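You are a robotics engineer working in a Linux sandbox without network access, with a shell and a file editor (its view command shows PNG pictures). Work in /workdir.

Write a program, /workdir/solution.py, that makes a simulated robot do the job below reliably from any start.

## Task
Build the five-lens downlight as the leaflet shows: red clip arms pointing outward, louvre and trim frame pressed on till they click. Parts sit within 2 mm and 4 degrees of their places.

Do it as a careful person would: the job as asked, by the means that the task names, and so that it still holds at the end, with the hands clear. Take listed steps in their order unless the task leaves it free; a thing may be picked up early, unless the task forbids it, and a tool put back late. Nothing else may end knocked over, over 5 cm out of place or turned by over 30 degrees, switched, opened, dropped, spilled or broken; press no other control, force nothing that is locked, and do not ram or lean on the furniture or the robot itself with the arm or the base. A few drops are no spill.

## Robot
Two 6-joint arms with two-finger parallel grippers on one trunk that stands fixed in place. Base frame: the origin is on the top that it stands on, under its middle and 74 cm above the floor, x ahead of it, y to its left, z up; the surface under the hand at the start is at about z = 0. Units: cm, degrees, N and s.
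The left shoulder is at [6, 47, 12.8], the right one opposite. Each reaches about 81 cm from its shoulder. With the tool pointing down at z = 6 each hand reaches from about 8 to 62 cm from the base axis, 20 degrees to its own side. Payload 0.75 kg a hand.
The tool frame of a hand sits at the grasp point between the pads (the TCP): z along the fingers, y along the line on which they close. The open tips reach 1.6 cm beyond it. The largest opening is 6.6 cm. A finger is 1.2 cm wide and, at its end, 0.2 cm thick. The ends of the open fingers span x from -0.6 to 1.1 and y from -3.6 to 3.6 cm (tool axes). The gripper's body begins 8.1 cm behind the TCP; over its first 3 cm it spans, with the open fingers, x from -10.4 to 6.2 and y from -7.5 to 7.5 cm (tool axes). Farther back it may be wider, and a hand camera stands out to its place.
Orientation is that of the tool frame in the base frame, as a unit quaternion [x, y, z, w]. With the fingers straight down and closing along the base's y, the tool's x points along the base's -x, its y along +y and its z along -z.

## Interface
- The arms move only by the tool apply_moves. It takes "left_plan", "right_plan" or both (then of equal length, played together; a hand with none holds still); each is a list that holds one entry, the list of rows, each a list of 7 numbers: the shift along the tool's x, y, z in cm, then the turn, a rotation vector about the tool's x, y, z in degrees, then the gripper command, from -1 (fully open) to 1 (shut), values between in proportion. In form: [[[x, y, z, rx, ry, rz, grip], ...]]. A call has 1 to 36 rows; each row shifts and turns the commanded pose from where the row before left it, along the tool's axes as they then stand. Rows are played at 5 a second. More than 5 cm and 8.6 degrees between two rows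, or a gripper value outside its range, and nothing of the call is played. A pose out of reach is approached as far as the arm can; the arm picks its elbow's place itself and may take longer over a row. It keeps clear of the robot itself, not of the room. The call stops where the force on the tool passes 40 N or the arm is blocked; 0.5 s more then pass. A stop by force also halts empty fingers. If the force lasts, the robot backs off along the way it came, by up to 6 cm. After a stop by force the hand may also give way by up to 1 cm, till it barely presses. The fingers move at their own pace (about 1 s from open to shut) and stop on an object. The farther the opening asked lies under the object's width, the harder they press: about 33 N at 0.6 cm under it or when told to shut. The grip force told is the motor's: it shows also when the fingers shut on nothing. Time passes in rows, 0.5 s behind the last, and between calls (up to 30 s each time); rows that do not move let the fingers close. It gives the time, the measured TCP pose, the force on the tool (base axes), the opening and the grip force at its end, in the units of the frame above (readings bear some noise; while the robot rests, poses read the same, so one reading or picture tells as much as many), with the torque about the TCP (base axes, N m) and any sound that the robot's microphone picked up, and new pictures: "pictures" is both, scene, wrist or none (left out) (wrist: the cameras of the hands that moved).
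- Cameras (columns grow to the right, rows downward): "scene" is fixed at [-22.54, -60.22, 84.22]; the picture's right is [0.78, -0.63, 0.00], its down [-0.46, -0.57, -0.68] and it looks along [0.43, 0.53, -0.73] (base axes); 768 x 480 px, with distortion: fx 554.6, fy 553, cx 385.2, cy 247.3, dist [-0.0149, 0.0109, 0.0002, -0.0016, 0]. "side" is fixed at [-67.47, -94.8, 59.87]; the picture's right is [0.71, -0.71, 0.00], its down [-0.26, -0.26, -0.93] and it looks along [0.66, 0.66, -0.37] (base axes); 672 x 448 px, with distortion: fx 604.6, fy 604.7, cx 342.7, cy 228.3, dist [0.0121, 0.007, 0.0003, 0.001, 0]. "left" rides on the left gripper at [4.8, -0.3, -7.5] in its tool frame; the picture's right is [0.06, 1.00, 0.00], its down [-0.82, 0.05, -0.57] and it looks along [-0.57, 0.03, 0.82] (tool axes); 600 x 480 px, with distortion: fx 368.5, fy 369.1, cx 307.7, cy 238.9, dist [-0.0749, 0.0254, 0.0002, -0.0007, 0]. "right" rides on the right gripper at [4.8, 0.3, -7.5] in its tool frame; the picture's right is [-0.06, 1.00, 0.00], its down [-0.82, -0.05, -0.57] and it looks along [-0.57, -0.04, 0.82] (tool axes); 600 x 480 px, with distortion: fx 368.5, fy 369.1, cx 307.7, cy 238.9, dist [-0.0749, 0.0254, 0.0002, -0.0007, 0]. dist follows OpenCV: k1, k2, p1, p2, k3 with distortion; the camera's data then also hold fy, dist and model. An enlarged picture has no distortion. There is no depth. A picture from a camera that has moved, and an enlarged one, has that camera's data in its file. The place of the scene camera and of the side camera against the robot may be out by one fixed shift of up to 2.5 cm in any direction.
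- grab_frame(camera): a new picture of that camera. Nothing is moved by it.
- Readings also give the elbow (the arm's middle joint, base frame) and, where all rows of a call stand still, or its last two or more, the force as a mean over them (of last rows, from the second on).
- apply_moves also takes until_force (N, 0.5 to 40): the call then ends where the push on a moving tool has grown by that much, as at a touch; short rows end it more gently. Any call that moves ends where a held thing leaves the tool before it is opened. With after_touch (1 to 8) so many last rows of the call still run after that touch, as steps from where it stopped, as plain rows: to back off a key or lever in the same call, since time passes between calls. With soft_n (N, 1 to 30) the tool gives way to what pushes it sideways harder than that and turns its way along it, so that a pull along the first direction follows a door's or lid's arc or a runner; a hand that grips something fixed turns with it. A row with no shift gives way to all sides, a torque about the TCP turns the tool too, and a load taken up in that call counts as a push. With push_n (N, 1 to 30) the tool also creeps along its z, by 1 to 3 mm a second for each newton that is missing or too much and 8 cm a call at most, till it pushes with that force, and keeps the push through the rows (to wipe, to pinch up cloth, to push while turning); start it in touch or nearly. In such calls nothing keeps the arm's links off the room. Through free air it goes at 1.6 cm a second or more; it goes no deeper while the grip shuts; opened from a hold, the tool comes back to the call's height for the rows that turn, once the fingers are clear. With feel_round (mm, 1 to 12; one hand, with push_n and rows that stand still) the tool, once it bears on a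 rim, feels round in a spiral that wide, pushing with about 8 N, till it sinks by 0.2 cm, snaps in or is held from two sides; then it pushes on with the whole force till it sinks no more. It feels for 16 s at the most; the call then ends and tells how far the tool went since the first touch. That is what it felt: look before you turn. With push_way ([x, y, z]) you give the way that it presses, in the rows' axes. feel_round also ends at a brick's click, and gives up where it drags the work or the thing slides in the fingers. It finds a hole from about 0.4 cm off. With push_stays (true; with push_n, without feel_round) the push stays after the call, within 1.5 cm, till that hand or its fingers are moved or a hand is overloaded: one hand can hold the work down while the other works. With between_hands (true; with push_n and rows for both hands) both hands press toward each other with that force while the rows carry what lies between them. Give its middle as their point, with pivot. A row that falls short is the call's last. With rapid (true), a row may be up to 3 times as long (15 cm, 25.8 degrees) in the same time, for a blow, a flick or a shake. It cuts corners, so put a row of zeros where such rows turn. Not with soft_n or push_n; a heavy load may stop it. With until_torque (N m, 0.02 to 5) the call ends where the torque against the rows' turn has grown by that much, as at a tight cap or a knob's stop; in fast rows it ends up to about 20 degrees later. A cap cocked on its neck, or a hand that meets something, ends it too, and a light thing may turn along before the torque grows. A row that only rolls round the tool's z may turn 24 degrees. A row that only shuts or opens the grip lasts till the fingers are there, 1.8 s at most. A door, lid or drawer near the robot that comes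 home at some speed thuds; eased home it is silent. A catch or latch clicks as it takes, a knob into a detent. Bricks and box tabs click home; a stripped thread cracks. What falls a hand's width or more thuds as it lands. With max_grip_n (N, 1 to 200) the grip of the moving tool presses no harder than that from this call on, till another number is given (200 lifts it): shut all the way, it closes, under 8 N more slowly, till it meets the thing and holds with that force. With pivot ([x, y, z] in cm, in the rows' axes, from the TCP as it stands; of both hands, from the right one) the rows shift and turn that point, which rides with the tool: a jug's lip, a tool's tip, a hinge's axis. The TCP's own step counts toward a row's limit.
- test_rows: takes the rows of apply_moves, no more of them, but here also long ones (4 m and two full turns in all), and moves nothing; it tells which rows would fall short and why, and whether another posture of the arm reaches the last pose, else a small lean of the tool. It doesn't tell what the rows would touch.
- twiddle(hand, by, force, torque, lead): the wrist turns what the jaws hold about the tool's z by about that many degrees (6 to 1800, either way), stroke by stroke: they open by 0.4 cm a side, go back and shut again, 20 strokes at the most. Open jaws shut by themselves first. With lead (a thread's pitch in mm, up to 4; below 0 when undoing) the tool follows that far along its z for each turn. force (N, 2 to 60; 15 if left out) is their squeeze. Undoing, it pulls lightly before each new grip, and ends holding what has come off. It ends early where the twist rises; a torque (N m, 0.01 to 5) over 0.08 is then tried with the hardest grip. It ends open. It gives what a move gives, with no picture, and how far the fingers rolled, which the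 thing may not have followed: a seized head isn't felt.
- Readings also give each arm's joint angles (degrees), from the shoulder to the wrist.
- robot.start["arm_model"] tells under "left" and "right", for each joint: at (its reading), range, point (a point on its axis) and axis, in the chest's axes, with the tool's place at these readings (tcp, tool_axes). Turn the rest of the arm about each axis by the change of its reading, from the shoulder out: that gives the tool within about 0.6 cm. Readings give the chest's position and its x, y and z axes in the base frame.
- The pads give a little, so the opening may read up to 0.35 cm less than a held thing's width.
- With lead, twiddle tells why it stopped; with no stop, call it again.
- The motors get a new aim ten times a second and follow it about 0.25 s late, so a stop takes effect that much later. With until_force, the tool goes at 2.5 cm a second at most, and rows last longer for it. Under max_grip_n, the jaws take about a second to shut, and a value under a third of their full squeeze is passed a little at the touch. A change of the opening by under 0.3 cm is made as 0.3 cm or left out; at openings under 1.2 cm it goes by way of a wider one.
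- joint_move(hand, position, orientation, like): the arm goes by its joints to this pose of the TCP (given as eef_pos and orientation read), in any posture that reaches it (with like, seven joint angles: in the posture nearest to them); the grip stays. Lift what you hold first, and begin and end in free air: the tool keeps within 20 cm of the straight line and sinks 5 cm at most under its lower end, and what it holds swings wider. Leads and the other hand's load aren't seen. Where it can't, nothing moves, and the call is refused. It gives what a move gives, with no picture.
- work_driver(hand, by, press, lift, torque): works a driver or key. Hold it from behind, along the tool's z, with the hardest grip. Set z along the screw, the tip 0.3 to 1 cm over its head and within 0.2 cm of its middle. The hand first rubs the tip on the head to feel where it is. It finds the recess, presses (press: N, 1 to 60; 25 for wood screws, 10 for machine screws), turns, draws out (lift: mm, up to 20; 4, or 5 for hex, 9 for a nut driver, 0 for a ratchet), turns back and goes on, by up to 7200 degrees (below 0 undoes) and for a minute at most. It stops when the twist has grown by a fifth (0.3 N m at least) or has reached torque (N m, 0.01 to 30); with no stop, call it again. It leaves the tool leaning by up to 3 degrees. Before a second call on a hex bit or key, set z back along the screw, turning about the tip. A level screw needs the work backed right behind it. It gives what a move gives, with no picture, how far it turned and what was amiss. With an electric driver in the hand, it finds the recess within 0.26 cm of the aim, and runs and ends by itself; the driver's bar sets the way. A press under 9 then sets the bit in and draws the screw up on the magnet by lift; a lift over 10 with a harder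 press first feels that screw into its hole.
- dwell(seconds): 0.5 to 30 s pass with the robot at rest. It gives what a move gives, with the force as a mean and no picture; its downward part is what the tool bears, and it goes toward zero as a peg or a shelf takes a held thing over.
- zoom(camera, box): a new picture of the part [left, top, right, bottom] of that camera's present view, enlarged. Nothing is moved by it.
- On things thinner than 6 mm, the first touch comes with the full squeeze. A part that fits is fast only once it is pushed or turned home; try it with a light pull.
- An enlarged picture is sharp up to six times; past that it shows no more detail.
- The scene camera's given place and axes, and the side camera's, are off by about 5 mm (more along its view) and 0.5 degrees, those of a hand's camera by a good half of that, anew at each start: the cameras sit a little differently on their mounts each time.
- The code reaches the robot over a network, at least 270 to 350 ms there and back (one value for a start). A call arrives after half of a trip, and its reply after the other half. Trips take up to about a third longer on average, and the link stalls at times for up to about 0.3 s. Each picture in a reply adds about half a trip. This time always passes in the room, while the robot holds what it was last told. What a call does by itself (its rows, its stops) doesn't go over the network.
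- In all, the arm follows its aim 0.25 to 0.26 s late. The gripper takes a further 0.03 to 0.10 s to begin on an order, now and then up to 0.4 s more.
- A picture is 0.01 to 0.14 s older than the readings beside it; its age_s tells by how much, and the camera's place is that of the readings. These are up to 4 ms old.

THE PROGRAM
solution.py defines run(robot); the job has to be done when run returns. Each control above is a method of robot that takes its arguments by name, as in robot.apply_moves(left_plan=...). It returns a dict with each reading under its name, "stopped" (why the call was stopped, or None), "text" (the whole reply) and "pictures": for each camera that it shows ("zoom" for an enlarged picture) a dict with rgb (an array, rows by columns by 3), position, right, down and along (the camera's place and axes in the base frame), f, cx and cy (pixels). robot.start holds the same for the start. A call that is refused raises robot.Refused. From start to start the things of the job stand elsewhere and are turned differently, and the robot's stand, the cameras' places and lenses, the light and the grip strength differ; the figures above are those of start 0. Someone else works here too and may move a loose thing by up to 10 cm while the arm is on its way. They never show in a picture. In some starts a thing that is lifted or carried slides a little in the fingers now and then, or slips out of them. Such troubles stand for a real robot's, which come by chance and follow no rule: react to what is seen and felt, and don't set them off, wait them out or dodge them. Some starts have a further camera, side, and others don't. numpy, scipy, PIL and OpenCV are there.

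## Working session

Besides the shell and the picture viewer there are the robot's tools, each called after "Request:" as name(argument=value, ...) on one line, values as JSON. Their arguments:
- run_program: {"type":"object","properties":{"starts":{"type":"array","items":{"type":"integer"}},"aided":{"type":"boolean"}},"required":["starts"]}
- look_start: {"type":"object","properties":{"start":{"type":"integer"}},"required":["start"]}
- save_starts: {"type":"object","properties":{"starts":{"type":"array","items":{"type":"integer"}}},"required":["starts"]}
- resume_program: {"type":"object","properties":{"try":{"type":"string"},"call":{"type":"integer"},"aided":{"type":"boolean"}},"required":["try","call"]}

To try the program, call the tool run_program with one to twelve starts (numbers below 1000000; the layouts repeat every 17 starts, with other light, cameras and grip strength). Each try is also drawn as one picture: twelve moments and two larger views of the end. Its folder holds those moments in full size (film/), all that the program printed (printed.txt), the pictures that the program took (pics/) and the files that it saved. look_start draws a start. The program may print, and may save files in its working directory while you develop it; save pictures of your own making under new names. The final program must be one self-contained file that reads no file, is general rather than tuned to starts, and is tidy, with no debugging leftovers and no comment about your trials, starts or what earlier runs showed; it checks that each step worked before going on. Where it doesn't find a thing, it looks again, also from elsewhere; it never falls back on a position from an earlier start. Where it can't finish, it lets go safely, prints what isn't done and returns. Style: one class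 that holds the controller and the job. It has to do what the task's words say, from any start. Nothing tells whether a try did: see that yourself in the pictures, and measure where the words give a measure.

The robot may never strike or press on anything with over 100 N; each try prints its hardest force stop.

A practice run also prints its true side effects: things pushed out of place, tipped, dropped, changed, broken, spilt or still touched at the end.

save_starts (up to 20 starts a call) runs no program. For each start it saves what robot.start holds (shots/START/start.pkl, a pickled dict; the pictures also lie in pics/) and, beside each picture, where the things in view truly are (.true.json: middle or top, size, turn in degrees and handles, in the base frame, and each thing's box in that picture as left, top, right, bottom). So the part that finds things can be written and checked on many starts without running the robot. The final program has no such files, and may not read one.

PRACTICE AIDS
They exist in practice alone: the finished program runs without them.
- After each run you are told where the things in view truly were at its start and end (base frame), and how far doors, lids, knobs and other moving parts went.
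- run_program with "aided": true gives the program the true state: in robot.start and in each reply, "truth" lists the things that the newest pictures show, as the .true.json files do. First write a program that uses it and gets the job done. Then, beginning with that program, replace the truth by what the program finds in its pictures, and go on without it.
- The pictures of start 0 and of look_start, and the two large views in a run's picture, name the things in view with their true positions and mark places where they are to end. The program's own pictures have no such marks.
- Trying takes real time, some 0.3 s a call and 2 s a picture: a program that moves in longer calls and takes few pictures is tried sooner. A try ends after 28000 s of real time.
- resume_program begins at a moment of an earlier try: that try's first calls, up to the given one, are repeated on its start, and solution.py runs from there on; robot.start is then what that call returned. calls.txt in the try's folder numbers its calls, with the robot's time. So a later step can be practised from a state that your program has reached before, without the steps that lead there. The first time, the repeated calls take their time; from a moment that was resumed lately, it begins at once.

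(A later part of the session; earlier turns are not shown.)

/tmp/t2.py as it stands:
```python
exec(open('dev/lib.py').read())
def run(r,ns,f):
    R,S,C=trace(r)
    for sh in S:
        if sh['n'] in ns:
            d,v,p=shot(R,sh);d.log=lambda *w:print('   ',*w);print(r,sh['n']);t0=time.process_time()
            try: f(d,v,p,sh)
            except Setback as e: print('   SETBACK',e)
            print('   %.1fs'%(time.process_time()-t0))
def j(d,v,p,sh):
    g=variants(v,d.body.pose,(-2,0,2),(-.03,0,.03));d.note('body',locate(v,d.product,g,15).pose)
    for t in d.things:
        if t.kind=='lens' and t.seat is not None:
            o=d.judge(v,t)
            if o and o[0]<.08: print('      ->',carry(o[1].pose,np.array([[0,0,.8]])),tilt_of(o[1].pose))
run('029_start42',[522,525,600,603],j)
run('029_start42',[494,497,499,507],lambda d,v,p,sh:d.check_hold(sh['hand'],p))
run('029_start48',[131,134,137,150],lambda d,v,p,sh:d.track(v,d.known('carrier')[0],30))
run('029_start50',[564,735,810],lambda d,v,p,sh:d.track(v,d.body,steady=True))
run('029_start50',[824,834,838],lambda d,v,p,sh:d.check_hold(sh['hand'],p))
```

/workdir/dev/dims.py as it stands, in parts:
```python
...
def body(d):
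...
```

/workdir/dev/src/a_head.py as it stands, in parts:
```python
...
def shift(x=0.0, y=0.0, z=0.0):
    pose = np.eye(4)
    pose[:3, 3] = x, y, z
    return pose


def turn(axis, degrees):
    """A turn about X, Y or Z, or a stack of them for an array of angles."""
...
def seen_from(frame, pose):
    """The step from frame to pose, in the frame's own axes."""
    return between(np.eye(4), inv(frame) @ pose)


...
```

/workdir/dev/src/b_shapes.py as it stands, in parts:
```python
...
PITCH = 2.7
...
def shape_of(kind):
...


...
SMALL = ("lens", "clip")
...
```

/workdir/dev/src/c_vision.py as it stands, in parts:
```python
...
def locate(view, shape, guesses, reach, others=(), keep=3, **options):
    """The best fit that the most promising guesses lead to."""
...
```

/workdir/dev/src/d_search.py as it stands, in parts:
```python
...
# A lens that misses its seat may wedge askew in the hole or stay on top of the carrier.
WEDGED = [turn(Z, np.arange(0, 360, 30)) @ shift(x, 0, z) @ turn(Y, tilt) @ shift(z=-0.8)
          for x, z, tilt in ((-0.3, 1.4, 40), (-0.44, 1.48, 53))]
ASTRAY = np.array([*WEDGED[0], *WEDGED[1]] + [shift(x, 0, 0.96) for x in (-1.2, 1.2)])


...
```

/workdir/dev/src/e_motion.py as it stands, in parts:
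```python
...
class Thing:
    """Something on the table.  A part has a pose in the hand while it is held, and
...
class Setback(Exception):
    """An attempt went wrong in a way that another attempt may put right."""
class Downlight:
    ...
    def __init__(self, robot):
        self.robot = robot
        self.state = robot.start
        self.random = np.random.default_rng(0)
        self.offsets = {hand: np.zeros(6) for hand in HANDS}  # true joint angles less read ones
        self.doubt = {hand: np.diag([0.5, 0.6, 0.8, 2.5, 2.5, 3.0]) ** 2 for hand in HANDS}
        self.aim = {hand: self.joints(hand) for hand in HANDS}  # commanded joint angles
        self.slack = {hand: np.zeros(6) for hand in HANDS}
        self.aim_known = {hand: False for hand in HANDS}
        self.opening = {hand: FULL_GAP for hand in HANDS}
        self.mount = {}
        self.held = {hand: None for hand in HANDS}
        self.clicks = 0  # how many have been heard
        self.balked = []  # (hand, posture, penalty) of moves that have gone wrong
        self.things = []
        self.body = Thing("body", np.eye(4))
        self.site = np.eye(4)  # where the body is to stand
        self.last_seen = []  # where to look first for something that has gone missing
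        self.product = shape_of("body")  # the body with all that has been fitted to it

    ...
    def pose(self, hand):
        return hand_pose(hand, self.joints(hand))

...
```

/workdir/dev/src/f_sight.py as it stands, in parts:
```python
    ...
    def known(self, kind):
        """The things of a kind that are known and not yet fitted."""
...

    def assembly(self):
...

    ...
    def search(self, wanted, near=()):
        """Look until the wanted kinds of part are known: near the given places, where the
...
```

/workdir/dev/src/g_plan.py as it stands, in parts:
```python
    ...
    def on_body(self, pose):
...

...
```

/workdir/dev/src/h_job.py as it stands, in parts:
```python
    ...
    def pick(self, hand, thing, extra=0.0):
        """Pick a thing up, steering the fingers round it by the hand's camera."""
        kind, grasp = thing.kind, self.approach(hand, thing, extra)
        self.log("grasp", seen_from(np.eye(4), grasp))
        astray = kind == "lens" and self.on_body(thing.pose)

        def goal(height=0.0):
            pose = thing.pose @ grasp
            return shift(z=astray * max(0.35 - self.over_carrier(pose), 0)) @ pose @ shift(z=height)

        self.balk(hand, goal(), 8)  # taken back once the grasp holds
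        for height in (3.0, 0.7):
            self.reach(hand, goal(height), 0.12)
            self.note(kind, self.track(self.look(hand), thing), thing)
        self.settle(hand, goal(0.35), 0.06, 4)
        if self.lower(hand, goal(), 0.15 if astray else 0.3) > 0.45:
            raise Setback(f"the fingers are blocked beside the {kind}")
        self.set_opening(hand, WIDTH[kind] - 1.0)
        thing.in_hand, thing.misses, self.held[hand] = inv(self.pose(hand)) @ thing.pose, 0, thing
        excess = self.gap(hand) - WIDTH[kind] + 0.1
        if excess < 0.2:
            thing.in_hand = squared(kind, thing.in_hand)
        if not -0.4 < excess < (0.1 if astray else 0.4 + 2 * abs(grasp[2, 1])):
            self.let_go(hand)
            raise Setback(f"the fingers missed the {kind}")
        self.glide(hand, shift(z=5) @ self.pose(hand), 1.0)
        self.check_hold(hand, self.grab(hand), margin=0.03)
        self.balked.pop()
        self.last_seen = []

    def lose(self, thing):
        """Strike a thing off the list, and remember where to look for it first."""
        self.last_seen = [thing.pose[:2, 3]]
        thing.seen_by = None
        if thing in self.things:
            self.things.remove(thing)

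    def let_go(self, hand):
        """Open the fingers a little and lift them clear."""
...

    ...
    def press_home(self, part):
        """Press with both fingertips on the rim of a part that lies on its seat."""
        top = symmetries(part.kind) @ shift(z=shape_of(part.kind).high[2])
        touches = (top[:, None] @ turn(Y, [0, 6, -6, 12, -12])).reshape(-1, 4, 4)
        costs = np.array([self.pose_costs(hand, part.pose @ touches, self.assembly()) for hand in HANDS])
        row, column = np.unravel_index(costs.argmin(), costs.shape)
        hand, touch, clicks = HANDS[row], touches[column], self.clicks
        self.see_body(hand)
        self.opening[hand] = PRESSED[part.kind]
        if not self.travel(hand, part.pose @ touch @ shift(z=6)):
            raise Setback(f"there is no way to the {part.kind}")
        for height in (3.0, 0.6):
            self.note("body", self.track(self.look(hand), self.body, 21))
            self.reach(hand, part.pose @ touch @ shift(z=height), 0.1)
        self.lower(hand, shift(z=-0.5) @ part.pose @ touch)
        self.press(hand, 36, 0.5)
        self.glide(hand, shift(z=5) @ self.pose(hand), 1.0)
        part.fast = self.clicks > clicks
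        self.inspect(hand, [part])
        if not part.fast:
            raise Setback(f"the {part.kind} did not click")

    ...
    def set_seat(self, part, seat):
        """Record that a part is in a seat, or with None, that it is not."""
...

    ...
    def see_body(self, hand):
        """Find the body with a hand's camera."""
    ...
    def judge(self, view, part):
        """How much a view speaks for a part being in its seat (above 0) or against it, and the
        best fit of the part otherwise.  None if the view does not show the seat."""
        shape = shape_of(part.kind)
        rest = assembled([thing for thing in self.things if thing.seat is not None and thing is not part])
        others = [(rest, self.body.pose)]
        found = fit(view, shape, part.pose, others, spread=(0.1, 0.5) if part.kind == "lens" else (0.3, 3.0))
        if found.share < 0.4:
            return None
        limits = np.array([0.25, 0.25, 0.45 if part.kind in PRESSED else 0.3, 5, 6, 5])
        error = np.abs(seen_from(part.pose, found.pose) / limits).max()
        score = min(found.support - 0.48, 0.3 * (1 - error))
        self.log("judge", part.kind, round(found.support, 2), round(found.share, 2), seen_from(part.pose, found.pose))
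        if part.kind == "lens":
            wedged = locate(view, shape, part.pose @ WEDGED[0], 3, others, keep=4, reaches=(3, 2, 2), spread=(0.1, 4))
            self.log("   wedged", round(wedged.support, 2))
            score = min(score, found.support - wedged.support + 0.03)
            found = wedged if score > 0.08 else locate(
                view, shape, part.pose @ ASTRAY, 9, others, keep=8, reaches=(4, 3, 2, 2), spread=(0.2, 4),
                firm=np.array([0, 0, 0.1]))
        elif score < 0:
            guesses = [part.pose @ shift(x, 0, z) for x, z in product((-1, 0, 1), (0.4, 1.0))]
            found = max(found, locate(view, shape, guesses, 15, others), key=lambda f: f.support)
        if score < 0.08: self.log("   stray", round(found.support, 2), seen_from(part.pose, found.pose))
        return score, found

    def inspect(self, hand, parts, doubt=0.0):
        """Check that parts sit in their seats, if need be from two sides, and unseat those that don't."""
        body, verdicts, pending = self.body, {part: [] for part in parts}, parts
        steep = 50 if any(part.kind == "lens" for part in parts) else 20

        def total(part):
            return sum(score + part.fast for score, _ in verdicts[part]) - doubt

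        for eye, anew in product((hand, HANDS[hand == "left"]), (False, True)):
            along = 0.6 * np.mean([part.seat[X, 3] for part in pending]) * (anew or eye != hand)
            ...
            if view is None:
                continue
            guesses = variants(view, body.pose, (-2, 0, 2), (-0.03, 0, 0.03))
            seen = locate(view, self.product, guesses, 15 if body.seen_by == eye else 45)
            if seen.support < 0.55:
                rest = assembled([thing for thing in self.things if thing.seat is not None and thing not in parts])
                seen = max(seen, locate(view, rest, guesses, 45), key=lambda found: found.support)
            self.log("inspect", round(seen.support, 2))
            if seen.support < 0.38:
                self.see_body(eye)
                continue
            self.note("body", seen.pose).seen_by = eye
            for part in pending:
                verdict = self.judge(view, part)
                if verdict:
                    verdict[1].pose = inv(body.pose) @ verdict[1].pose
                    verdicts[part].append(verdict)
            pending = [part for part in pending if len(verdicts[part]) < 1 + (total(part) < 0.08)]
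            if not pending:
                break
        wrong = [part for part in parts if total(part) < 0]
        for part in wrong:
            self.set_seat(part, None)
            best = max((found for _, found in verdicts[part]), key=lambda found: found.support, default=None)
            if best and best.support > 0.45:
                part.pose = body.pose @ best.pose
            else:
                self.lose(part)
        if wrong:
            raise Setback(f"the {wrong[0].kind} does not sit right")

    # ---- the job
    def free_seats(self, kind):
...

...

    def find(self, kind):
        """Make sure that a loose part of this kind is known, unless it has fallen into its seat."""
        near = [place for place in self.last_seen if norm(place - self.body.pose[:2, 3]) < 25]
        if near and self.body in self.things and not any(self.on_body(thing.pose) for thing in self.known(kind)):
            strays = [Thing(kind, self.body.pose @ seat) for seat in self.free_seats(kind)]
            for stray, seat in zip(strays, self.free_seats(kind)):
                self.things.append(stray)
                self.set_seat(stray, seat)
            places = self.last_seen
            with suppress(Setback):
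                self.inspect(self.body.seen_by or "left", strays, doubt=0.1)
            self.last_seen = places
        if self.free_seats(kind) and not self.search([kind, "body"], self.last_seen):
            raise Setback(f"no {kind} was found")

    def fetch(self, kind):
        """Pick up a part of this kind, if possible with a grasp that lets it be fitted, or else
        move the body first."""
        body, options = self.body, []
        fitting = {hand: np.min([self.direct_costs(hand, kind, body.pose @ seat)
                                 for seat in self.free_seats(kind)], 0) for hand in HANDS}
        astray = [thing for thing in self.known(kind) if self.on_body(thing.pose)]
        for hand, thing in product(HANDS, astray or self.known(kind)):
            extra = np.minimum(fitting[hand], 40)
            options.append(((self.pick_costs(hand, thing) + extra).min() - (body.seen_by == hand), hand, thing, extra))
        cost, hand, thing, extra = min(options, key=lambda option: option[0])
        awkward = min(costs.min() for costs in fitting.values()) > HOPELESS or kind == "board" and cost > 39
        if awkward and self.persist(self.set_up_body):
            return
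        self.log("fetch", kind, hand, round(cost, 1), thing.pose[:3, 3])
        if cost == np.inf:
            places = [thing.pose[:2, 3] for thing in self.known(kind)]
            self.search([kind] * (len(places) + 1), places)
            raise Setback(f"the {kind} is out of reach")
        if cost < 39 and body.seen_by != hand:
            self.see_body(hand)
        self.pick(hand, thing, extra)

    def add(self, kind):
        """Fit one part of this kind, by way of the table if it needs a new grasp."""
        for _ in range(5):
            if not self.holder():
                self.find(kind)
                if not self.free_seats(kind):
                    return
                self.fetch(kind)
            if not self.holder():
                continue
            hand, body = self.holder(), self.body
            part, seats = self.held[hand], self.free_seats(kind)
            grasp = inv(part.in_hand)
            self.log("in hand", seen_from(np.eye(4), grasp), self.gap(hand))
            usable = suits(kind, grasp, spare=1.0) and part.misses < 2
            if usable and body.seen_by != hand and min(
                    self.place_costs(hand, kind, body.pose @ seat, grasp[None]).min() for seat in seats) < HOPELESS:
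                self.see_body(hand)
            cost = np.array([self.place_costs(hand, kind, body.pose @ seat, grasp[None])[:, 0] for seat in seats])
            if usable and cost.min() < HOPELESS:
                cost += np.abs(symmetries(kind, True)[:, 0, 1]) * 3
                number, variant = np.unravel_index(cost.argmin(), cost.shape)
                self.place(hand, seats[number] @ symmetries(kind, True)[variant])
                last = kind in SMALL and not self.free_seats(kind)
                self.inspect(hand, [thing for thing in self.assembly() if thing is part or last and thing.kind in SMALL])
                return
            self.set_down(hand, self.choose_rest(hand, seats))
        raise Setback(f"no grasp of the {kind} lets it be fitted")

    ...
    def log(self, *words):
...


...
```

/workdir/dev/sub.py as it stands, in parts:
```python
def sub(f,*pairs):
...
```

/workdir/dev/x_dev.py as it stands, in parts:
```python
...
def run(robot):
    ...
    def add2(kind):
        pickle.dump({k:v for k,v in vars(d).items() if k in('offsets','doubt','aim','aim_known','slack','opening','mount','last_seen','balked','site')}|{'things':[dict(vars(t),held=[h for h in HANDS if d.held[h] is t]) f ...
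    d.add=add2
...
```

```bash
cd /workdir && python3 - <<'E'
exec(open('dev/sub.py').read())
sub('d_search.py','''WEDGED = [turn(Z, np.arange(0, 360, 30)) @ shift(x, 0, z) @ turn(Y, tilt) @ shift(z=-0.8)
          for x, z, tilt in ((-0.3, 1.4, 40), (-0.44, 1.48, 53))]
ASTRAY = np.array([*WEDGED[0], *WEDGED[1]] + [shift(x, 0, 0.96) for x in (-1.2, 1.2)])
''','''ASTRAY = [turn(Z, np.arange(0, 360, 30)) @ shift(x, 0, z) @ turn(Y, tilt) @ shift(z=-0.8)
          for x, z, tilt in ((-0.3, 1.4, 40), (-0.44, 1.48, 53))] + [[shift(x, 0, 0.96)] for x in (-1.1, 1.1)]
''')
sub('h_job.py','''            wedged = locate(view, shape, part.pose @ WEDGED[0], 3, others, keep=4, reaches=(3, 2, 2), spread=(0.1, 4))
            self.log("   wedged", round(wedged.support, 2))
            score = min(score, found.support - wedged.support + 0.03)
            found = wedged if score > 0.08 else locate(
                view, shape, part.pose @ ASTRAY, 9, others, keep=8, reaches=(4, 3, 2, 2), spread=(0.2, 4),
                firm=np.array([0, 0, 0.1]))
''','''            strays = [locate(view, shape, part.pose @ guesses, 3, others, keep=4, reaches=(4, 3, 2, 2), spread=(0.15, 4))
                      for guesses in ASTRAY[:1 if score > 0.2 else None]]
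            self.log("   wedged", *[round(stray.support, 2) for stray in strays])
            stray = max((stray for stray in strays if abs(seen_from(part.pose, stray.pose)[X]) < PITCH / 2 + 0.05),
                        key=lambda stray: stray.support, default=found)
            score, found = min(score, found.support - stray.support + 0.03), stray
''')
E
sed -i "/^run('029_start4[28]',\[[14]/d;/^run('029_start50/d" /tmp/t2.py; python3 /tmp/t2.py; cat dev/t_insp.py
```

```text
029_start42 522
    judge lens 0.71 1.0 [-0.01 -0.03 -0.04  0.14 -0.01  0.  ]
       wedged 0.38
    judge lens 0.8 1.0 [ 0.02  0.01 -0.07 -0.14  0.05  0.  ]
       wedged 0.27
    judge lens 0.65 1.0 [-0.01  0.01 -0.07  0.09 -0.01  0.  ]
       wedged 0.39 0.36 0.13 0.2
    judge lens 0.37 1.0 [-0.02 -0.06  0.08  0.07  0.    0.  ]
       wedged 0.44 0.58 0.29 0.28
       stray 0.58 [-1.02  0.03  0.96  1.23 54.35 -0.84]
      -> [[32.57 -4.57  3.85]] 53.756722993134474
    judge lens 0.26 1.0 [ 0.06  0.1   0.09 -0.09  0.03  0.  ]
       wedged 0.32 0.41 0.07 0.88
       stray 0.88 [ 1.14  0.03  0.96 -0.39  0.48  0.06]
      -> [[33.91 -5.95  4.2 ]] 1.2142461798867352
   3.0s
029_start42 525
    judge lens 0.78 1.0 [ 0.01 -0.04 -0.02  0.11  0.05  0.  ]
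       wedged 0.31
    judge lens 0.77 1.0 [-0.02  0.02 -0.05 -0.09 -0.05  0.  ]
       wedged 0.32
    judge lens 0.78 1.0 [ 0.03  0.01 -0.06  0.12  0.07 -0.  ]
       wedged 0.35
    judge lens 0.42 1.0 [ 0.07 -0.02  0.08  0.02  0.06 -0.  ]
       wedged 0.47 0.48 0.18 0.7
       stray 0.48 [-1.    0.04  0.99  1.48 53.19 -0.63]
      -> [[32.52 -4.66  3.86]] 52.27313511866785
    judge lens 0.2 1.0 [-0.    0.07  0.08 -0.06 -0.01  0.  ]
       wedged 0.45 0.4 0.1 0.82
       stray 0.82 [ 1.12  0.04  0.96 -0.12  0.5  -0.09]
      -> [[33.85 -6.06  4.18]] 1.4378838263821418
   2.6s
029_start42 600
    judge lens 0.66 1.0 [-0.   -0.03 -0.04  0.13 -0.05 -0.  ]
       wedged 0.39 0.41 0.16 0.14
    judge lens 0.76 1.0 [ 0.03  0.01 -0.06 -0.16  0.04 -0.  ]
       wedged 0.3
    judge lens 0.69 1.0 [-0.03 -0.   -0.07  0.08 -0.02 -0.  ]
       wedged 0.28
    judge lens 0.47 1.0 [-0.05  0.04 -0.04 -0.04 -0.03  0.01]
       wedged 0.45 0.58 0.28 0.32
       stray 0.58 [-1.02  0.03  0.96  0.93 54.13 -0.61]
      -> [[32.6  -4.5   3.78]] 53.66120118546036
    judge lens 0.24 1.0 [-0.06 -0.1   0.08  0.09 -0.03  0.  ]
       wedged 0.31 0.44 0.87 0.06
       stray 0.87 [-1.14 -0.03  0.95  0.67 -0.56 -0.01]
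      -> [[33.93 -5.89  4.12]] 1.054549673602615
   3.2s
029_start42 603
    judge lens 0.83 1.0 [ 0.01 -0.03 -0.02  0.12  0.03  0.  ]
       wedged 0.31
    judge lens 0.73 1.0 [-0.02  0.02 -0.05 -0.12 -0.04 -0.  ]
       wedged 0.33
    judge lens 0.76 1.0 [ 0.02  0.01 -0.05  0.09  0.05 -0.  ]
       wedged 0.33
    judge lens 0.49 1.0 [ 0.08 -0.02  0.08  0.04  0.07  0.  ]
       wedged 0.47 0.54 0.18 0.73
       stray 0.54 [-1.    0.05  0.99  1.26 53.55 -0.57]
      -> [[32.54 -4.63  3.79]] 52.669590656235385
    judge lens 0.23 1.0 [-0.04 -0.11  0.08  0.08 -0.03  0.  ]
       wedged 0.44 0.37 0.84 0.07
       stray 0.84 [-1.13 -0.02  0.97  0.04 -0.3   0.07]
      -> [[33.87 -6.01  4.12]] 1.1970550974745724
   1.7s
exec(open('/workdir/dev/lib.py').read())
import re
ims=[]
for run in sys.argv[1:]:
    R,S,C=trace(run);ns=[int(l.split()[0]) for l in open(R+'/log.txt') if 'inspect lens' in l or 'inspect clip' in l]
    for i,sh in enumerate(S):
        if sh['n'] not in ns: continue
        d,v,p=shot(R,sh);B=[t for t in truths(sh) if t['kind']=='body'][0]
        seats=[t.seat for t in d.things if t.kind=='lens' and t.seat is not None]
        new=min((t for t in d.things if t.kind=='lens' and t.seat is None),key=lambda t:norm((t.pose-d.body.pose)[:2,3]),default=None)
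        whole=d.product
        if new and norm((new.pose-d.body.pose)[:2,3])<6.5:
            s=min(SEATS['lens'],key=lambda s:norm((d.body.pose@s-new.pose)[:2,3]));seats.append(s);whole=joined(whole,'lens',s)
        b=locate(v,whole,variants(v,d.body.pose,(-2,0,2),(-.03,0,.03)),15);o=[]
        base=joined(joined(shape_of('body'),'board',SEATS['board'][0]),'carrier',SEATS['carrier'][0])
        t0=time.time()
        for s in seats:
            oth=[(base,b.pose)]+[(shape_of('lens'),b.pose@q) for q in seats if q is not s and norm(q[:3,3]-s[:3,3])<3]
            f=fit(v,shape_of('lens'),b.pose@s,oth,reaches=(4,3,2,2),spread=(.1,.5))
            G=[b.pose@s@shift(z=1.4)@turn(Z,a)@shift(-.3)@turn(Y,40)@shift(z=-.8) for a in range(0,360,30)]
            g=locate(v,shape_of('lens'),G,3,oth,keep=4,reaches=(3,2,2),spread=(.1,4))
            tt=min((t for t in truths(sh) if t['kind']=='lens'),key=lambda t:norm(np.subtract(t['centre'],(b.pose@s)[:3,3])))
            e=seen_from(b.pose@s,f.pose)
            o.append('%s%.2f/%.2f e%.2f'%('**' if tt['tilt']>5 else '',f.support,g.support,norm(e[:2])))
            if tt['tilt']>5 or len(ims)<10 and len(seats)==2: ims+=[diag(v,shape_of('lens'),f.pose,oth,size=260),diag(v,shape_of('lens'),g.pose,oth,size=260)]
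        print(run[-2:],sh['n'],'%.2f'%b.support,' | '.join(o),'%.1fs'%(time.time()-t0))
mont(ims,'v/a.png',6,1)
```

```bash
cd /workdir && python3 - <<'E'
exec(open('dev/sub.py').read())
s=open('dev/src/h_job.py').read()
a=s.index('    def find(self');b=s.index('    def fetch(')
s=s[:a]+'''    def check_seats(self, kind, doubt):
        """See whether a part that has gone missing lies in or on a free seat."""
        places, seats = self.last_seen, self.free_seats(kind)
        strays = [Thing(kind, self.body.pose @ seat) for seat in seats]
        for stray, seat in zip(strays, seats):
            self.things.append(stray)
            self.set_seat(stray, seat)
        self.inspect(self.body.seen_by or "left", strays, doubt)
        self.last_seen, self.mislaid = places, False

    def find(self, kind):
        """Make sure that a loose part of this kind is known, unless it has fallen into its seat."""
        if not self.search(["body"], self.last_seen):
            raise Setback("the body was not found")
        if self.mislaid and not any(self.on_body(thing.pose) for thing in self.known(kind)):
            self.check_seats(kind, 0.1)
        if self.free_seats(kind) and not self.search([kind], self.last_seen):
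            self.check_seats(kind, 0.02)
            if self.free_seats(kind) and not self.known(kind):
                raise Setback(f"no {kind} was found")

'''+s[b:]
open('dev/src/h_job.py','w').write(s)
sub('h_job.py','''        """Check that parts sit in their seats, if need be from two sides, and unseat those that don't."""''',
'''        """Check that parts sit in their seats, if need be from two sides.  Unseats and returns
        those that don't."""''',
'''            if best and best.support > 0.45:''','''            if best and best.support > 0.45 + doubt:''',
'''        if wrong:
            raise Setback(f"the {wrong[0].kind} does not sit right")
''','''        return wrong
''',
'''            if seen.support < 0.38:
                self.see_body(eye)
                continue
''','''            if seen.support < 0.38:
                with suppress(Setback):
                    self.see_body(eye)
                continue
''',
'''        self.inspect(hand, [part])
        if not part.fast:
''','''        if self.inspect(hand, [part]) or not part.fast:
''',
'''                self.inspect(hand, [thing for thing in self.assembly() if thing is part or last and thing.kind in SMALL])
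                return
''','''                due = [thing for thing in self.assembly() if thing is part or last and thing.kind in SMALL]
                if self.inspect(hand, due):
                    raise Setback(f"not everything sits right after fitting the {kind}")
                return
''',
'''        self.last_seen = [thing.pose[:2, 3]]
        thing.seen_by = None
''','''        self.last_seen, self.mislaid = [thing.pose[:2, 3]], True
        thing.seen_by = None
''',
'''            self.let_go(hand)
            raise Setback(f"the fingers missed the {kind}")
''','''            self.let_go(hand)
            self.lose(thing)
            raise Setback(f"the fingers missed the {kind}")
''')
sub('e_motion.py','''        self.product = shape_of("body")''','''        self.mislaid = False  # whether a part that has gone missing may lie on the body
        self.product = shape_of("body")''')
E
sed -i "s/'last_seen','balked'/'last_seen','mislaid','balked'/" dev/x_dev.py; sh dev/mk.sh && python3 dev/t_plan.py "[0,7]"
```

```text
0 body [19.3 -1.9] -176 -> [31.  3.] 45 12s []pick 1  boar l2 carr r50 lens l0 l5 l2 l5 r0 clip l43 l1 louv r46 trim r5
7 body [30.4  0.9] -119 -> [28.  0.] 45 16s []pick 0  boar l2 carr l53 lens l0 l0 l3 l0 l0 clip l44 l2 louv r0 trim r0
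```

Request:
run_program(starts=[41,42,50,11,52,54,55,56], aided=true)

```text
start 41: the program ran to its end; ended at 1456 s after 710 calls; force stops 0; side effects: none; picture: runs/030_start41/film.png
truly, at the start (base frame, cm): narrow downlight body middle [30.4, 0.9, 1.4], turned -119.0 degrees; wide led board middle [31.3, 21.9, 1.7], turned -91.0 degrees; lens carrier middle [10.2, -7.4, 0.7], turned 69.0 degrees; cone lens middle [45.0, 22.9, 0.8], turned 170.0 degrees; cone lens middle [25.9, 28.8, 1.4], turned 90.0 degrees; cone lens middle [16.1, 24.6, 0.8], turned 43.0 degrees; cone lens middle [50.7, 27.6, 0.8], turned 101.0 degrees; cone lens middle [29.2, 12.1, 1.4], turned 0.0 degrees; spring clip middle [16.7, 7.6, 0.3], turned 161.0 degrees; spring clip middle [14.8, 29.0, 0.3], turned -9.0 degrees; glare louvre middle [34.1, -29.3, 1.3], turned 70.0 degrees; trim frame middle [42.5, -9.9, 0.6], turned 72.0 degrees; kitting board middle [31.3, 21.9, 1.0], turned -91.0 degrees; leaflet middle [59.9, 0.5, 13.3], turned -91.0 degrees
truly, at the end (base frame, cm): narrow downlight body middle [25.2, -0.8, 1.4], turned -122.0 degrees; wide led board middle [25.2, -0.7, 2.0], turned 57.0 degrees; lens carrier middle [25.2, -0.8, 2.7], turned 57.0 degrees; cone lens middle [28.1, 3.7, 3.1], turned -23.0 degrees; cone lens middle [22.3, -5.3, 3.1], turned -117.0 degrees; cone lens middle [23.7, -3.0, 3.1], turned -167.0 degrees; cone lens middle [25.2, -0.8, 3.1], turned -33.0 degrees; cone lens middle [26.7, 1.5, 3.1], turned -63.0 degrees; spring clip middle [20.1, -8.8, 2.0], turned -122.0 degrees; spring clip middle [30.3, 7.2, 2.0], turned 58.0 degrees; glare louvre middle [25.2, -0.8, 4.1], turned 57.0 degrees; trim frame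 middle [25.2, -0.8, 5.1], turned -123.0 degrees; kitting board middle [31.3, 21.9, 1.0], turned -91.0 degrees
Setback: the body is not where it was.
Setback: the body is not where it was.
The downlight is built.

start 42: the program ran to its end; ended at 1570 s after 845 calls; force stops 0; side effects: none; picture: runs/030_start42/film.png
truly, at the start (base frame, cm): narrow downlight body middle [22.7, 7.8, 1.4], turned -170.0 degrees; wide led board middle [31.5, 24.2, 1.7], turned -90.0 degrees; lens carrier middle [30.4, -15.5, 0.7], turned 175.0 degrees; cone lens middle [19.0, 14.0, 0.8], turned -5.0 degrees; cone lens middle [16.4, 29.6, 0.8], turned -156.0 degrees; cone lens middle [25.4, 36.0, 0.9], turned 75.0 degrees; cone lens middle [27.1, 30.1, 1.4], turned -52.0 degrees; cone lens middle [24.5, 14.4, 1.4], turned -92.0 degrees; spring clip middle [49.0, 36.6, 0.3], turned 153.0 degrees; spring clip middle [45.2, 13.2, 0.3], turned -70.0 degrees; glare louvre middle [19.7, -5.6, 1.3], turned 153.0 degrees; trim frame middle [41.2, -31.1, 0.6], turned -82.0 degrees; kitting board middle [31.5, 24.2, 1.0], turned -90.0 degrees
truly, at the end (base frame, cm): narrow downlight body middle [29.8, 5.5, 1.4], turned 4.0 degrees; wide led board middle [29.7, 5.5, 2.0], turned -176.0 degrees; lens carrier middle [29.8, 5.5, 2.7], turned -176.0 degrees; cone lens middle [27.2, 5.3, 3.1], turned -131.0 degrees; cone lens middle [32.5, 5.7, 3.1], turned 105.0 degrees; cone lens middle [35.2, 5.9, 3.1], turned -52.0 degrees; cone lens middle [29.9, 5.5, 3.1], turned 157.0 degrees; cone lens middle [24.5, 5.1, 3.1], turned -33.0 degrees; spring clip middle [20.4, 4.8, 2.0], turned -176.0 degrees; spring clip middle [39.2, 6.2, 2.0], turned 4.0 degrees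; glare louvre middle [29.8, 5.5, 4.1], turned -176.0 degrees; trim frame middle [29.8, 5.5, 5.1], turned -176.0 degrees; kitting board middle [31.5, 24.2, 1.0], turned -90.0 degrees
Setback: the carrier is not where it was.
The downlight is built.

start 50: the program ran to its end; ended at 1499 s after 800 calls; force stops 0; side effects: none; picture: runs/030_start50/film.png
truly, at the start (base frame, cm): narrow downlight body middle [21.8, -4.6, 1.4], turned -82.0 degrees; wide led board middle [21.8, 23.1, 1.7], turned -86.0 degrees; lens carrier middle [9.7, -15.9, 0.7], turned 173.0 degrees; cone lens middle [31.3, 3.1, 0.8], turned -138.0 degrees; cone lens middle [28.2, -1.8, 0.8], turned 23.0 degrees; cone lens middle [32.9, 42.5, 0.8], turned -63.0 degrees; cone lens middle [14.2, 12.6, 1.4], turned -126.0 degrees; cone lens middle [48.1, 26.3, 0.8], turned -166.0 degrees; spring clip middle [13.6, -2.1, 0.3], turned -40.0 degrees; spring clip middle [24.0, 40.7, 0.3], turned 69.0 degrees; glare louvre middle [37.2, -36.7, 1.3], turned 96.0 degrees; trim frame middle [35.3, -13.5, 0.6], turned 105.0 degrees; leaflet middle [55.6, -2.1, 13.3], turned -89.0 degrees; kitting board middle [21.8, 23.1, 1.0], turned -86.0 degrees
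truly, at the end (base frame, cm): narrow downlight body middle [24.9, -3.6, 1.4], turned 94.0 degrees; wide led board middle [24.8, -3.6, 2.0], turned -86.0 degrees; lens carrier middle [24.9, -3.6, 2.7], turned -86.0 degrees; cone lens middle [24.7, -0.9, 3.1], turned 76.0 degrees; cone lens middle [25.0, -6.3, 3.1], turned -94.0 degrees; cone lens middle [24.5, 1.9, 3.1], turned 51.0 degrees; cone lens middle [25.3, -8.9, 3.1], turned -41.0 degrees; cone lens middle [24.9, -3.5, 3.1], turned 74.0 degrees; spring clip middle [25.6, -13.0, 2.0], turned -86.0 degrees; spring clip middle [24.1, 5.8, 2.0], turned 94.0 degrees; glare louvre middle [24.9, -3.6, 4.1], turned 94.0 degrees; trim frame middle [24.9, -3.6, 5.1], turned -86.0 degrees; kitting board middle [21.8, 23.1, 1.0], turned -86.0 degrees
Setback: the board did not go in.
Setback: the board did not go in.
The downlight is built.

start 11: the program ran to its end; ended at 1491 s after 775 calls; force stops 0; side effects: none; picture: runs/030_start11/film.png
truly, at the start (base frame, cm): narrow downlight body middle [35.2, 7.4, 1.4], turned 168.0 degrees; wide led board middle [31.5, 24.2, 1.7], turned -90.0 degrees; lens carrier middle [10.1, -27.0, 0.7], turned -152.0 degrees; cone lens middle [20.5, 13.7, 0.8], turned -98.0 degrees; cone lens middle [39.4, 38.5, 0.8], turned -83.0 degrees; cone lens middle [17.2, 1.5, 0.8], turned -49.0 degrees; cone lens middle [18.7, 27.9, 0.8], turned 95.0 degrees; cone lens middle [30.7, -7.4, 0.8], turned -96.0 degrees; spring clip middle [26.2, -0.8, 0.3], turned -28.0 degrees; spring clip middle [45.8, 26.2, 0.3], turned -13.0 degrees; glare louvre middle [27.3, -19.5, 1.3], turned 154.0 degrees; trim frame middle [53.3, -37.9, 0.6], turned 84.0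 degrees; kitting board middle [31.5, 24.2, 1.0], turned -90.0 degrees
truly, at the end (base frame, cm): narrow downlight body middle [36.6, 0.3, 1.4], turned -89.0 degrees; wide led board middle [36.6, 0.3, 2.0], turned 91.0 degrees; lens carrier middle [36.6, 0.2, 2.7], turned 91.0 degrees; cone lens middle [36.5, 2.9, 3.1], turned 118.0 degrees; cone lens middle [36.4, 5.6, 3.1], turned 172.0 degrees; cone lens middle [36.6, -2.5, 3.1], turned 28.0 degrees; cone lens middle [36.5, 0.2, 3.1], turned -146.0 degrees; cone lens middle [36.7, -5.1, 3.1], turned 120.0 degrees; spring clip middle [36.7, -9.2, 2.0], turned -89.0 degrees; spring clip middle [36.4, 9.7, 2.0], turned 91.0 degrees; glare louvre middle [36.6, 0.3, 4.1], turned 92.0 degrees; trim frame middle [36.6, 0.3, 5.1], turned 92.0 degrees; kitting board middle [31.5, 24.2, 1.0], turned -90.0 degrees
Setback: the trim did not go in.
Setback: the trim did not go in.
The downlight is built.

start 52: the program ran to its end; ended at 1628 s after 834 calls; force stops 0; side effects: none; picture: runs/030_start52/film.png
truly, at the start (base frame, cm): narrow downlight body middle [38.1, -5.3, 1.4], turned 128.0 degrees; wide led board middle [32.4, 21.2, 1.7], turned -88.0 degrees; lens carrier middle [18.8, -1.6, 0.7], turned -71.0 degrees; cone lens middle [21.3, 19.3, 0.8], turned -7.0 degrees; cone lens middle [27.2, 38.5, 0.8], turned -123.0 degrees; cone lens middle [45.6, 34.4, 0.8], turned 12.0 degrees; cone lens middle [24.8, 25.8, 1.4], turned -139.0 degrees; cone lens middle [28.2, 0.1, 0.8], turned 175.0 degrees; spring clip middle [16.8, 19.9, 0.3], turned 99.0 degrees; spring clip middle [41.8, 12.8, 1.1], turned -175.0 degrees; glare louvre middle [34.1, -24.4, 1.3], turned 179.0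 degrees; trim frame middle [35.0, -43.1, 0.6], turned 70.0 degrees; kitting board middle [32.4, 21.2, 1.0], turned -88.0 degrees; leaflet middle [60.5, -5.2, 13.3], turned -90.0 degrees
truly, at the end (base frame, cm): narrow downlight body middle [30.6, -3.7, 1.4], turned -91.0 degrees; wide led board middle [30.6, -3.7, 2.0], turned 89.0 degrees; lens carrier middle [30.6, -3.8, 2.7], turned -91.0 degrees; cone lens middle [30.6, -1.1, 3.1], turned -99.0 degrees; cone lens middle [30.5, -6.5, 3.1], turned -28.0 degrees; cone lens middle [30.6, -3.8, 3.1], turned 81.0 degrees; cone lens middle [30.5, -9.2, 3.1], turned 43.0 degrees; cone lens middle [30.7, 1.7, 3.1], turned -43.0 degrees; spring clip middle [30.3, -13.2, 2.0], turned -91.0 degrees; spring clip middle [30.8, 5.7, 2.0], turned 89.0 degrees; glare louvre middle [30.6, -3.7, 4.1], turned -92.0 degrees; trim frame middle [30.6, -3.7, 5.1], turned -92.0 degrees; kitting board middle [32.4, 21.2, 1.0], turned -88.0 degrees
Setback: the trim is not where it was.
The downlight is built.

start 54: the program ran to its end; ended at 1532 s after 825 calls; force stops 0; side effects: none; picture: runs/030_start54/film.png
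truly, at the start (base frame, cm): narrow downlight body middle [18.1, 2.6, 1.4], turned -91.0 degrees; wide led board middle [32.0, 25.4, 1.7], turned -88.0 degrees; lens carrier middle [33.8, -6.6, 0.7], turned -38.0 degrees; cone lens middle [23.7, 33.4, 1.4], turned -40.0 degrees; cone lens middle [41.7, 15.3, 1.0], turned -11.0 degrees; cone lens middle [16.8, 25.8, 0.8], turned 16.0 degrees; cone lens middle [23.2, 0.7, 0.8], turned -36.0 degrees; cone lens middle [44.2, 4.0, 0.8], turned -170.0 degrees; spring clip middle [7.9, 12.0, 0.3], turned 7.0 degrees; spring clip middle [46.1, 14.1, 0.3], turned 140.0 degrees; glare louvre middle [24.0, -31.5, 1.3], turned -88.0 degrees; trim frame middle [40.7, -27.3, 0.6], turned 93.0 degrees; kitting board middle [32.0, 25.4, 1.0], turned -88.0 degrees
truly, at the end (base frame, cm): narrow downlight body middle [26.8, 9.4, 1.4], turned -179.0 degrees; wide led board middle [26.9, 9.5, 2.0], turned 1.0 degrees; lens carrier middle [26.8, 9.4, 2.7], turned -179.0 degrees; cone lens middle [24.1, 9.4, 3.1], turned -171.0 degrees; cone lens middle [21.5, 9.4, 3.1], turned -171.0 degrees; cone lens middle [29.5, 9.5, 3.1], turned -64.0 degrees; cone lens middle [32.2, 9.5, 3.1], turned 61.0 degrees; cone lens middle [26.8, 9.4, 3.1], turned -93.0 degrees; spring clip middle [36.3, 9.6, 2.0], turned 1.0 degrees; spring clip middle [17.4, 9.3, 2.0], turned -179.0 degrees; glare louvre middle [26.8, 9.4, 4.1], turned 1.0 degrees; trim frame middle [26.8, 9.4, 5.1], turned 1.0 degrees; kitting board middle [32.0, 25.4, 1.0], turned -88.0 degrees
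Setback: the carrier did not go in.
Setback: the lens is not seen in the fingers.
Setback: the clip did not go in.
The downlight is built.

start 55: the program ran to its end; ended at 1430 s after 772 calls; force stops 0; side effects: none; picture: runs/030_start55/film.png
truly, at the start (base frame, cm): narrow downlight body middle [17.0, -4.3, 1.4], turned -173.0 degrees; wide led board middle [26.5, 24.2, 1.7], turned -90.0 degrees; lens carrier middle [35.9, -5.8, 0.7], turned 176.0 degrees; cone lens middle [20.7, 40.4, 0.8], turned 122.0 degrees; cone lens middle [41.4, 17.1, 0.8], turned 102.0 degrees; cone lens middle [31.3, 3.7, 0.8], turned -165.0 degrees; cone lens middle [45.2, 33.5, 0.8], turned 57.0 degrees; cone lens middle [10.4, 31.8, 0.8], turned -32.0 degrees; spring clip middle [41.2, 27.9, 0.3], turned -135.0 degrees; spring clip middle [22.2, 10.7, 0.3], turned 29.0 degrees; glare louvre middle [3.1, -22.8, 1.3], turned 103.0 degrees; trim frame middle [34.2, -31.7, 0.6], turned -23.0 degrees; kitting board middle [26.5, 24.2, 1.0], turned -90.0 degrees
truly, at the end (base frame, cm): narrow downlight body middle [28.1, 2.8, 1.4], turned 30.0 degrees; wide led board middle [28.1, 2.9, 2.0], turned 30.0 degrees; lens carrier middle [28.1, 2.8, 2.7], turned 30.0 degrees; cone lens middle [30.4, 4.2, 3.1], turned -49.0 degrees; cone lens middle [23.5, 0.1, 3.1], turned 3.0 degrees; cone lens middle [28.1, 2.8, 3.1], turned 39.0 degrees; cone lens middle [25.8, 1.5, 3.1], turned 165.0 degrees; cone lens middle [32.8, 5.6, 3.1], turned -122.0 degrees; spring clip middle [36.2, 7.6, 2.0], turned 30.0 degrees; spring clip middle [19.9, -2.0, 2.0], turned -150.0 degrees; glare louvre middle [28.1, 2.8, 4.1], turned -149.0 degrees; trim frame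 middle [28.1, 2.8, 5.1], turned -149.0 degrees; kitting board middle [26.5, 24.2, 1.0], turned -90.0 degrees
The downlight is built.

start 56: the program ran to its end; ended at 1701 s after 852 calls; force stops 1, the hardest at 40 N; side effects: none; picture: runs/030_start56/film.png
truly, at the start (base frame, cm): narrow downlight body middle [36.3, 4.6, 1.4], turned 92.0 degrees; wide led board middle [26.5, 29.2, 1.7], turned -90.0 degrees; lens carrier middle [20.8, 6.6, 0.7], turned -39.0 degrees; cone lens middle [17.3, 38.6, 0.9], turned -76.0 degrees; cone lens middle [39.3, 40.7, 0.8], turned -8.0 degrees; cone lens middle [19.8, 44.6, 0.8], turned 114.0 degrees; cone lens middle [1.7, 17.4, 0.8], turned -9.0 degrees; cone lens middle [8.1, 10.8, 0.8], turned 147.0 degrees; spring clip middle [42.3, 30.0, 0.3], turned 99.0 degrees; spring clip middle [9.6, 18.1, 0.3], turned -49.0 degrees; glare louvre middle [15.5, -21.0, 1.3], turned -23.0 degrees; trim frame middle [36.7, -31.6, 0.6], turned -75.0 degrees; leaflet middle [53.2, -4.6, 13.3], turned -91.0 degrees; kitting board middle [26.5, 29.2, 1.0], turned -90.0 degrees
truly, at the end (base frame, cm): narrow downlight body middle [30.6, 0.1, 1.4], turned -120.0 degrees; wide led board middle [30.7, 0.1, 2.0], turned 60.0 degrees; lens carrier middle [30.6, 0.1, 2.7], turned -120.0 degrees; cone lens middle [30.6, 0.1, 3.1], turned -19.0 degrees; cone lens middle [32.0, 2.5, 3.1], turned -129.0 degrees; cone lens middle [27.9, -4.6, 3.1], turned -147.0 degrees; cone lens middle [33.2, 4.8, 3.1], turned -53.0 degrees; cone lens middle [29.2, -2.2, 3.1], turned -155.0 degrees; spring clip middle [35.3, 8.3, 2.0], turned 60.0 degrees; spring clip middle [25.8, -8.1, 2.0], turned -120.0 degrees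; glare louvre middle [30.6, 0.1, 4.1], turned -120.0 degrees; trim frame middle [30.6, 0.1, 5.1], turned -120.0 degrees; kitting board middle [26.5, 29.2, 1.0], turned -90.0 degrees; boxed downlight middle [30.5, -85.4, 2.1], turned -87.0 degrees
Setback: the lens is not seen in the fingers.
Setback: the arm was stopped.
Setback: there is no way to the lens.
Setback: the arm was stopped.
The downlight is built.
```

```bash
cd /workdir; cp -r dev/src /tmp/src_030; grep -n "SETBACK" -B9 -A2 runs/030_start56/log.txt | cut -c1-220; for s in 41 50 11 54; do echo == $s; grep "SETBACK" -B5 runs/030_start$s/log.txt | cut -c1-150; done; tail -qn1 runs/030*/log.txt
```

```text
80-205 425s judge lens 0.72 1.0 [-0.01 -0.01 -0.03  0.06 -0.06  0.  ]
81-205 425s    wedged 0.36
82-205 425s == add lens
83-205 425s fetch lens left 2.6 [19.3  45.58  0.01]
84-217 462s grasp [-0.26  0.    0.86  0.   30.    0.  ]
85-219 468s   track lens 0.8 [ 0.06  0.01  0.03 -0.04  0.08 -2.  ]
86-222 472s   track lens 0.65 [-0.16 -0.   -0.05  0.03  0.17  1.99]
87-230 484s     refit 0.28 [ 0.07 -0.05 -0.1   0.    0.    0.  ]
88-230 484s   hold 0.17 0.28 [ 0.07 -0.05 -0.1   0.    0.    0.  ]
89:230 484s SETBACK the lens is not seen in the fingers
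90-231 486s == add lens
91-231 486s in hand [-0.39  0.    0.81 -0.   30.44 -0.  ] 2.21
--
171-385 752s inspect 0.74
172-385 752s judge lens 0.76 1.0 [-0.02  0.01 -0.08  0.07 -0.04  0.  ]
173-385 752s    wedged 0.36
174-385 752s == add lens
175-403 810s fetch lens left 92.3 [17.84 38.46  0.23]
176-407 827s grasp [  0.41   0.21   1.07  21.75 -59.09  12.56]
177-413 842s   track lens 0.83 [-0.07 -0.06  0.04 -0.12  0.09  2.  ]
178-417 847s   track lens 0.77 [-0.04  0.03 -0.02 -0.1   0.06 -2.  ]
179-423 853s REPLY stopped in row 2 (left hand): the force on the tool passed its limit at 40 N (the readings are from after the stop); the commanded pose is now the measured one ['stops so far: 1, the hardest at 40 N', 
180:423 855s SETBACK the arm was stopped
181-424 858s == add lens
182-424 858s fetch lens left 100.9 [18.13 38.55  0.45]
183-431 877s   track lens 0.61 [-0.83 -0.44  0.02  0.21 -0.02 -2.  ]
184-437 903s   track lens 0.61 [-0.82 -0.44  0.01  0.25 -0.04 -2.01]
185-443 931s   track lens 0.66 [-0.35 -0.25  0.1   0.4   0.17 -2.  ]
186-449 956s   track lens 0.58 [-0.39 -0.26  0.06  0.37  0.08 -0.  ]
187:449 956s SETBACK there is no way to the lens
188-450 960s == add lens
189-453 969s inspect 0.68
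--
283-620 1303s inspect 0.68
284-620 1303s judge clip 0.66 1.0 [ 0.08  0.06 -0.03  1.2   3.02 -0.09]
285-620 1303s == add clip
286-620 1303s fetch clip right 10.6 [ 9.4  19.05  1.53]
287-625 1320s   track body 0.69 [-0.    0.97 -0.09  0.12  0.16 -0.2 ]
288-629 1326s grasp [-0.1   0.   -0.39  0.   30.    0.  ]
289-633 1338s   track clip 0.66 [-0.13  0.01 -0.36  1.36 -5.51 -0.72]
290-640 1347s   track clip 0.69 [ 0.08  0.04 -0.24  1.07 -3.98 -1.07]
291-645 1352s REPLY None ["right hand out of reach, approached as far as the arm can: row 1 (row 1: the arm would meet the robot's body; short by 1.7 cm and 2.0 degrees)", 'stops so far: 1, the hardest at 40 N']
292:645 1353s SETBACK the arm was stopped
293-646 1356s == add clip
294-646 1356s fetch clip left 47.0 [ 7.91 19.51  1.06]
== 41
34 118s site (array([28.,  0.]), np.float64(45.0)) []
38 152s grasp [0.   0.   0.55 0.   0.   0.  ]
40 161s   track body 0.07 [ 0.08 -0.31  0.49 -0.11  0.21  2.32]
40 161s SETBACK the body is not where it was
41 164s site (array([28.,  0.]), np.float64(29.999999999999996)) []
44 181s   track body 0.14 [ 1.34  0.33 -0.08  1.03  0.66 -2.55]
44 181s SETBACK the body is not where it was
== 50
158 375s   hold 0.77 0.77 [-0.  0. -0.  0.  0. -0.]
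158 375s entry [-0.01 -0.03 -1.56 -0.26 -0.12  0.04]
165 383s     refit 0.77 [-0.   -0.   -0.02 -0.15  2.5  -0.  ]
165 383s   hold 0.5 0.77 [-0.   -0.   -0.02 -0.15  2.5  -0.  ]
165 383s lowered [-0.11 -0.02  0.77  0.    3.16  0.11]
166 386s SETBACK the board did not go in
--
185 412s   hold 0.74 0.74 [ 0.    0.   -0.    0.   -0.02  0.  ]
185 412s entry [ 0.08 -0.1  -1.33 -0.31  0.02 -0.44]
192 421s     refit 0.74 [-0.01  0.    0.01  0.24  1.68  0.11]
192 421s   hold 0.51 0.74 [-0.01  0.    0.01  0.24  1.68  0.11]
192 421s lowered [-0.08 -0.05  0.8   0.37  1.89  0.06]
193 423s SETBACK the board did not go in
== 11
660 1296s   hold 0.73 0.73 [ 0.   -0.    0.   -0.03  0.   -0.  ]
660 1296s entry [-0.07  0.01 -1.36 -0.27  0.12 -0.02]
666 1304s     refit 0.76 [ 0.01 -0.    0.01 -0.27  0.42  0.01]
666 1304s   hold 0.72 0.72 [-0.01 -0.    0.01 -0.01  0.19 -0.01]
666 1304s lowered [-0.13  0.17  0.93 -0.05  0.31  0.03]
667 1306s SETBACK the trim did not go in
--
687 1336s   hold 0.77 0.77 [ 0.   -0.   -0.   -0.02  0.02  0.01]
687 1336s entry [-0.08  0.06 -1.43 -0.09 -0.12  0.2 ]
695 1347s     refit 0.77 [-0.07 -0.01  0.01 -0.39  4.52  0.06]
695 1347s   hold 0.18 0.77 [-0.07 -0.01  0.01 -0.39  4.52  0.06]
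695 1347s lowered [ 0.13  0.    0.39 -0.33  4.34 -0.21]
696 1351s SETBACK the trim did not go in
== 54
150 338s   hold 0.7 0.7 [-0.    0.    0.   -0.   -0.01  0.01]
150 338s entry [ 0.07  0.06 -1.34  0.35  0.13 -0.06]
156 348s     refit 0.72 [ 0.01 -0.01  0.02  0.07 -0.23 -0.07]
156 348s   hold 0.7 0.7 [ 0.   -0.01  0.    0.01 -0.01 -0.  ]
156 348s lowered [-0.08  0.48  0.76  0.39 -0.04 -0.35]
157 353s SETBACK the carrier did not go in
--
367 708s     refit 0.45 [-0.01  0.06  0.   -0.01 -0.    0.  ]
367 708s   hold 0.38 0.38 [-0. -0. -0.  0. -0. -0.]
367 708s entry [-0.09  0.04 -1.75 -0.05 -0.02 -0.2 ]
374 717s     refit 0.31 [ 0.02  0.06 -0.01 -0.   -0.   -0.  ]
374 717s   hold 0.28 0.28 [-0.  0. -0. -0. -0. -0.]
374 717s SETBACK the lens is not seen in the fingers
--
499 957s   hold 0.56 0.56 [0.   0.   0.   0.   0.   0.02]
499 957s entry [ 0.   -0.   -1.82 -0.17 -0.28 -0.17]
504 965s     refit 0.63 [-0.05 -0.01  0.21  0.16  4.96  0.42]
504 965s   hold 0.47 0.63 [-0.05 -0.01  0.21  0.16  4.96  0.42]
504 965s lowered [-0.15  0.01  1.67  0.56  5.36  0.14]
505 968s SETBACK the clip did not go in
775 1491s cpu 319
710 1456s cpu 336
845 1570s cpu 366
800 1499s cpu 318
834 1628s cpu 356
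825 1532s cpu 320
772 1430s cpu 297
852 1701s cpu 427
```

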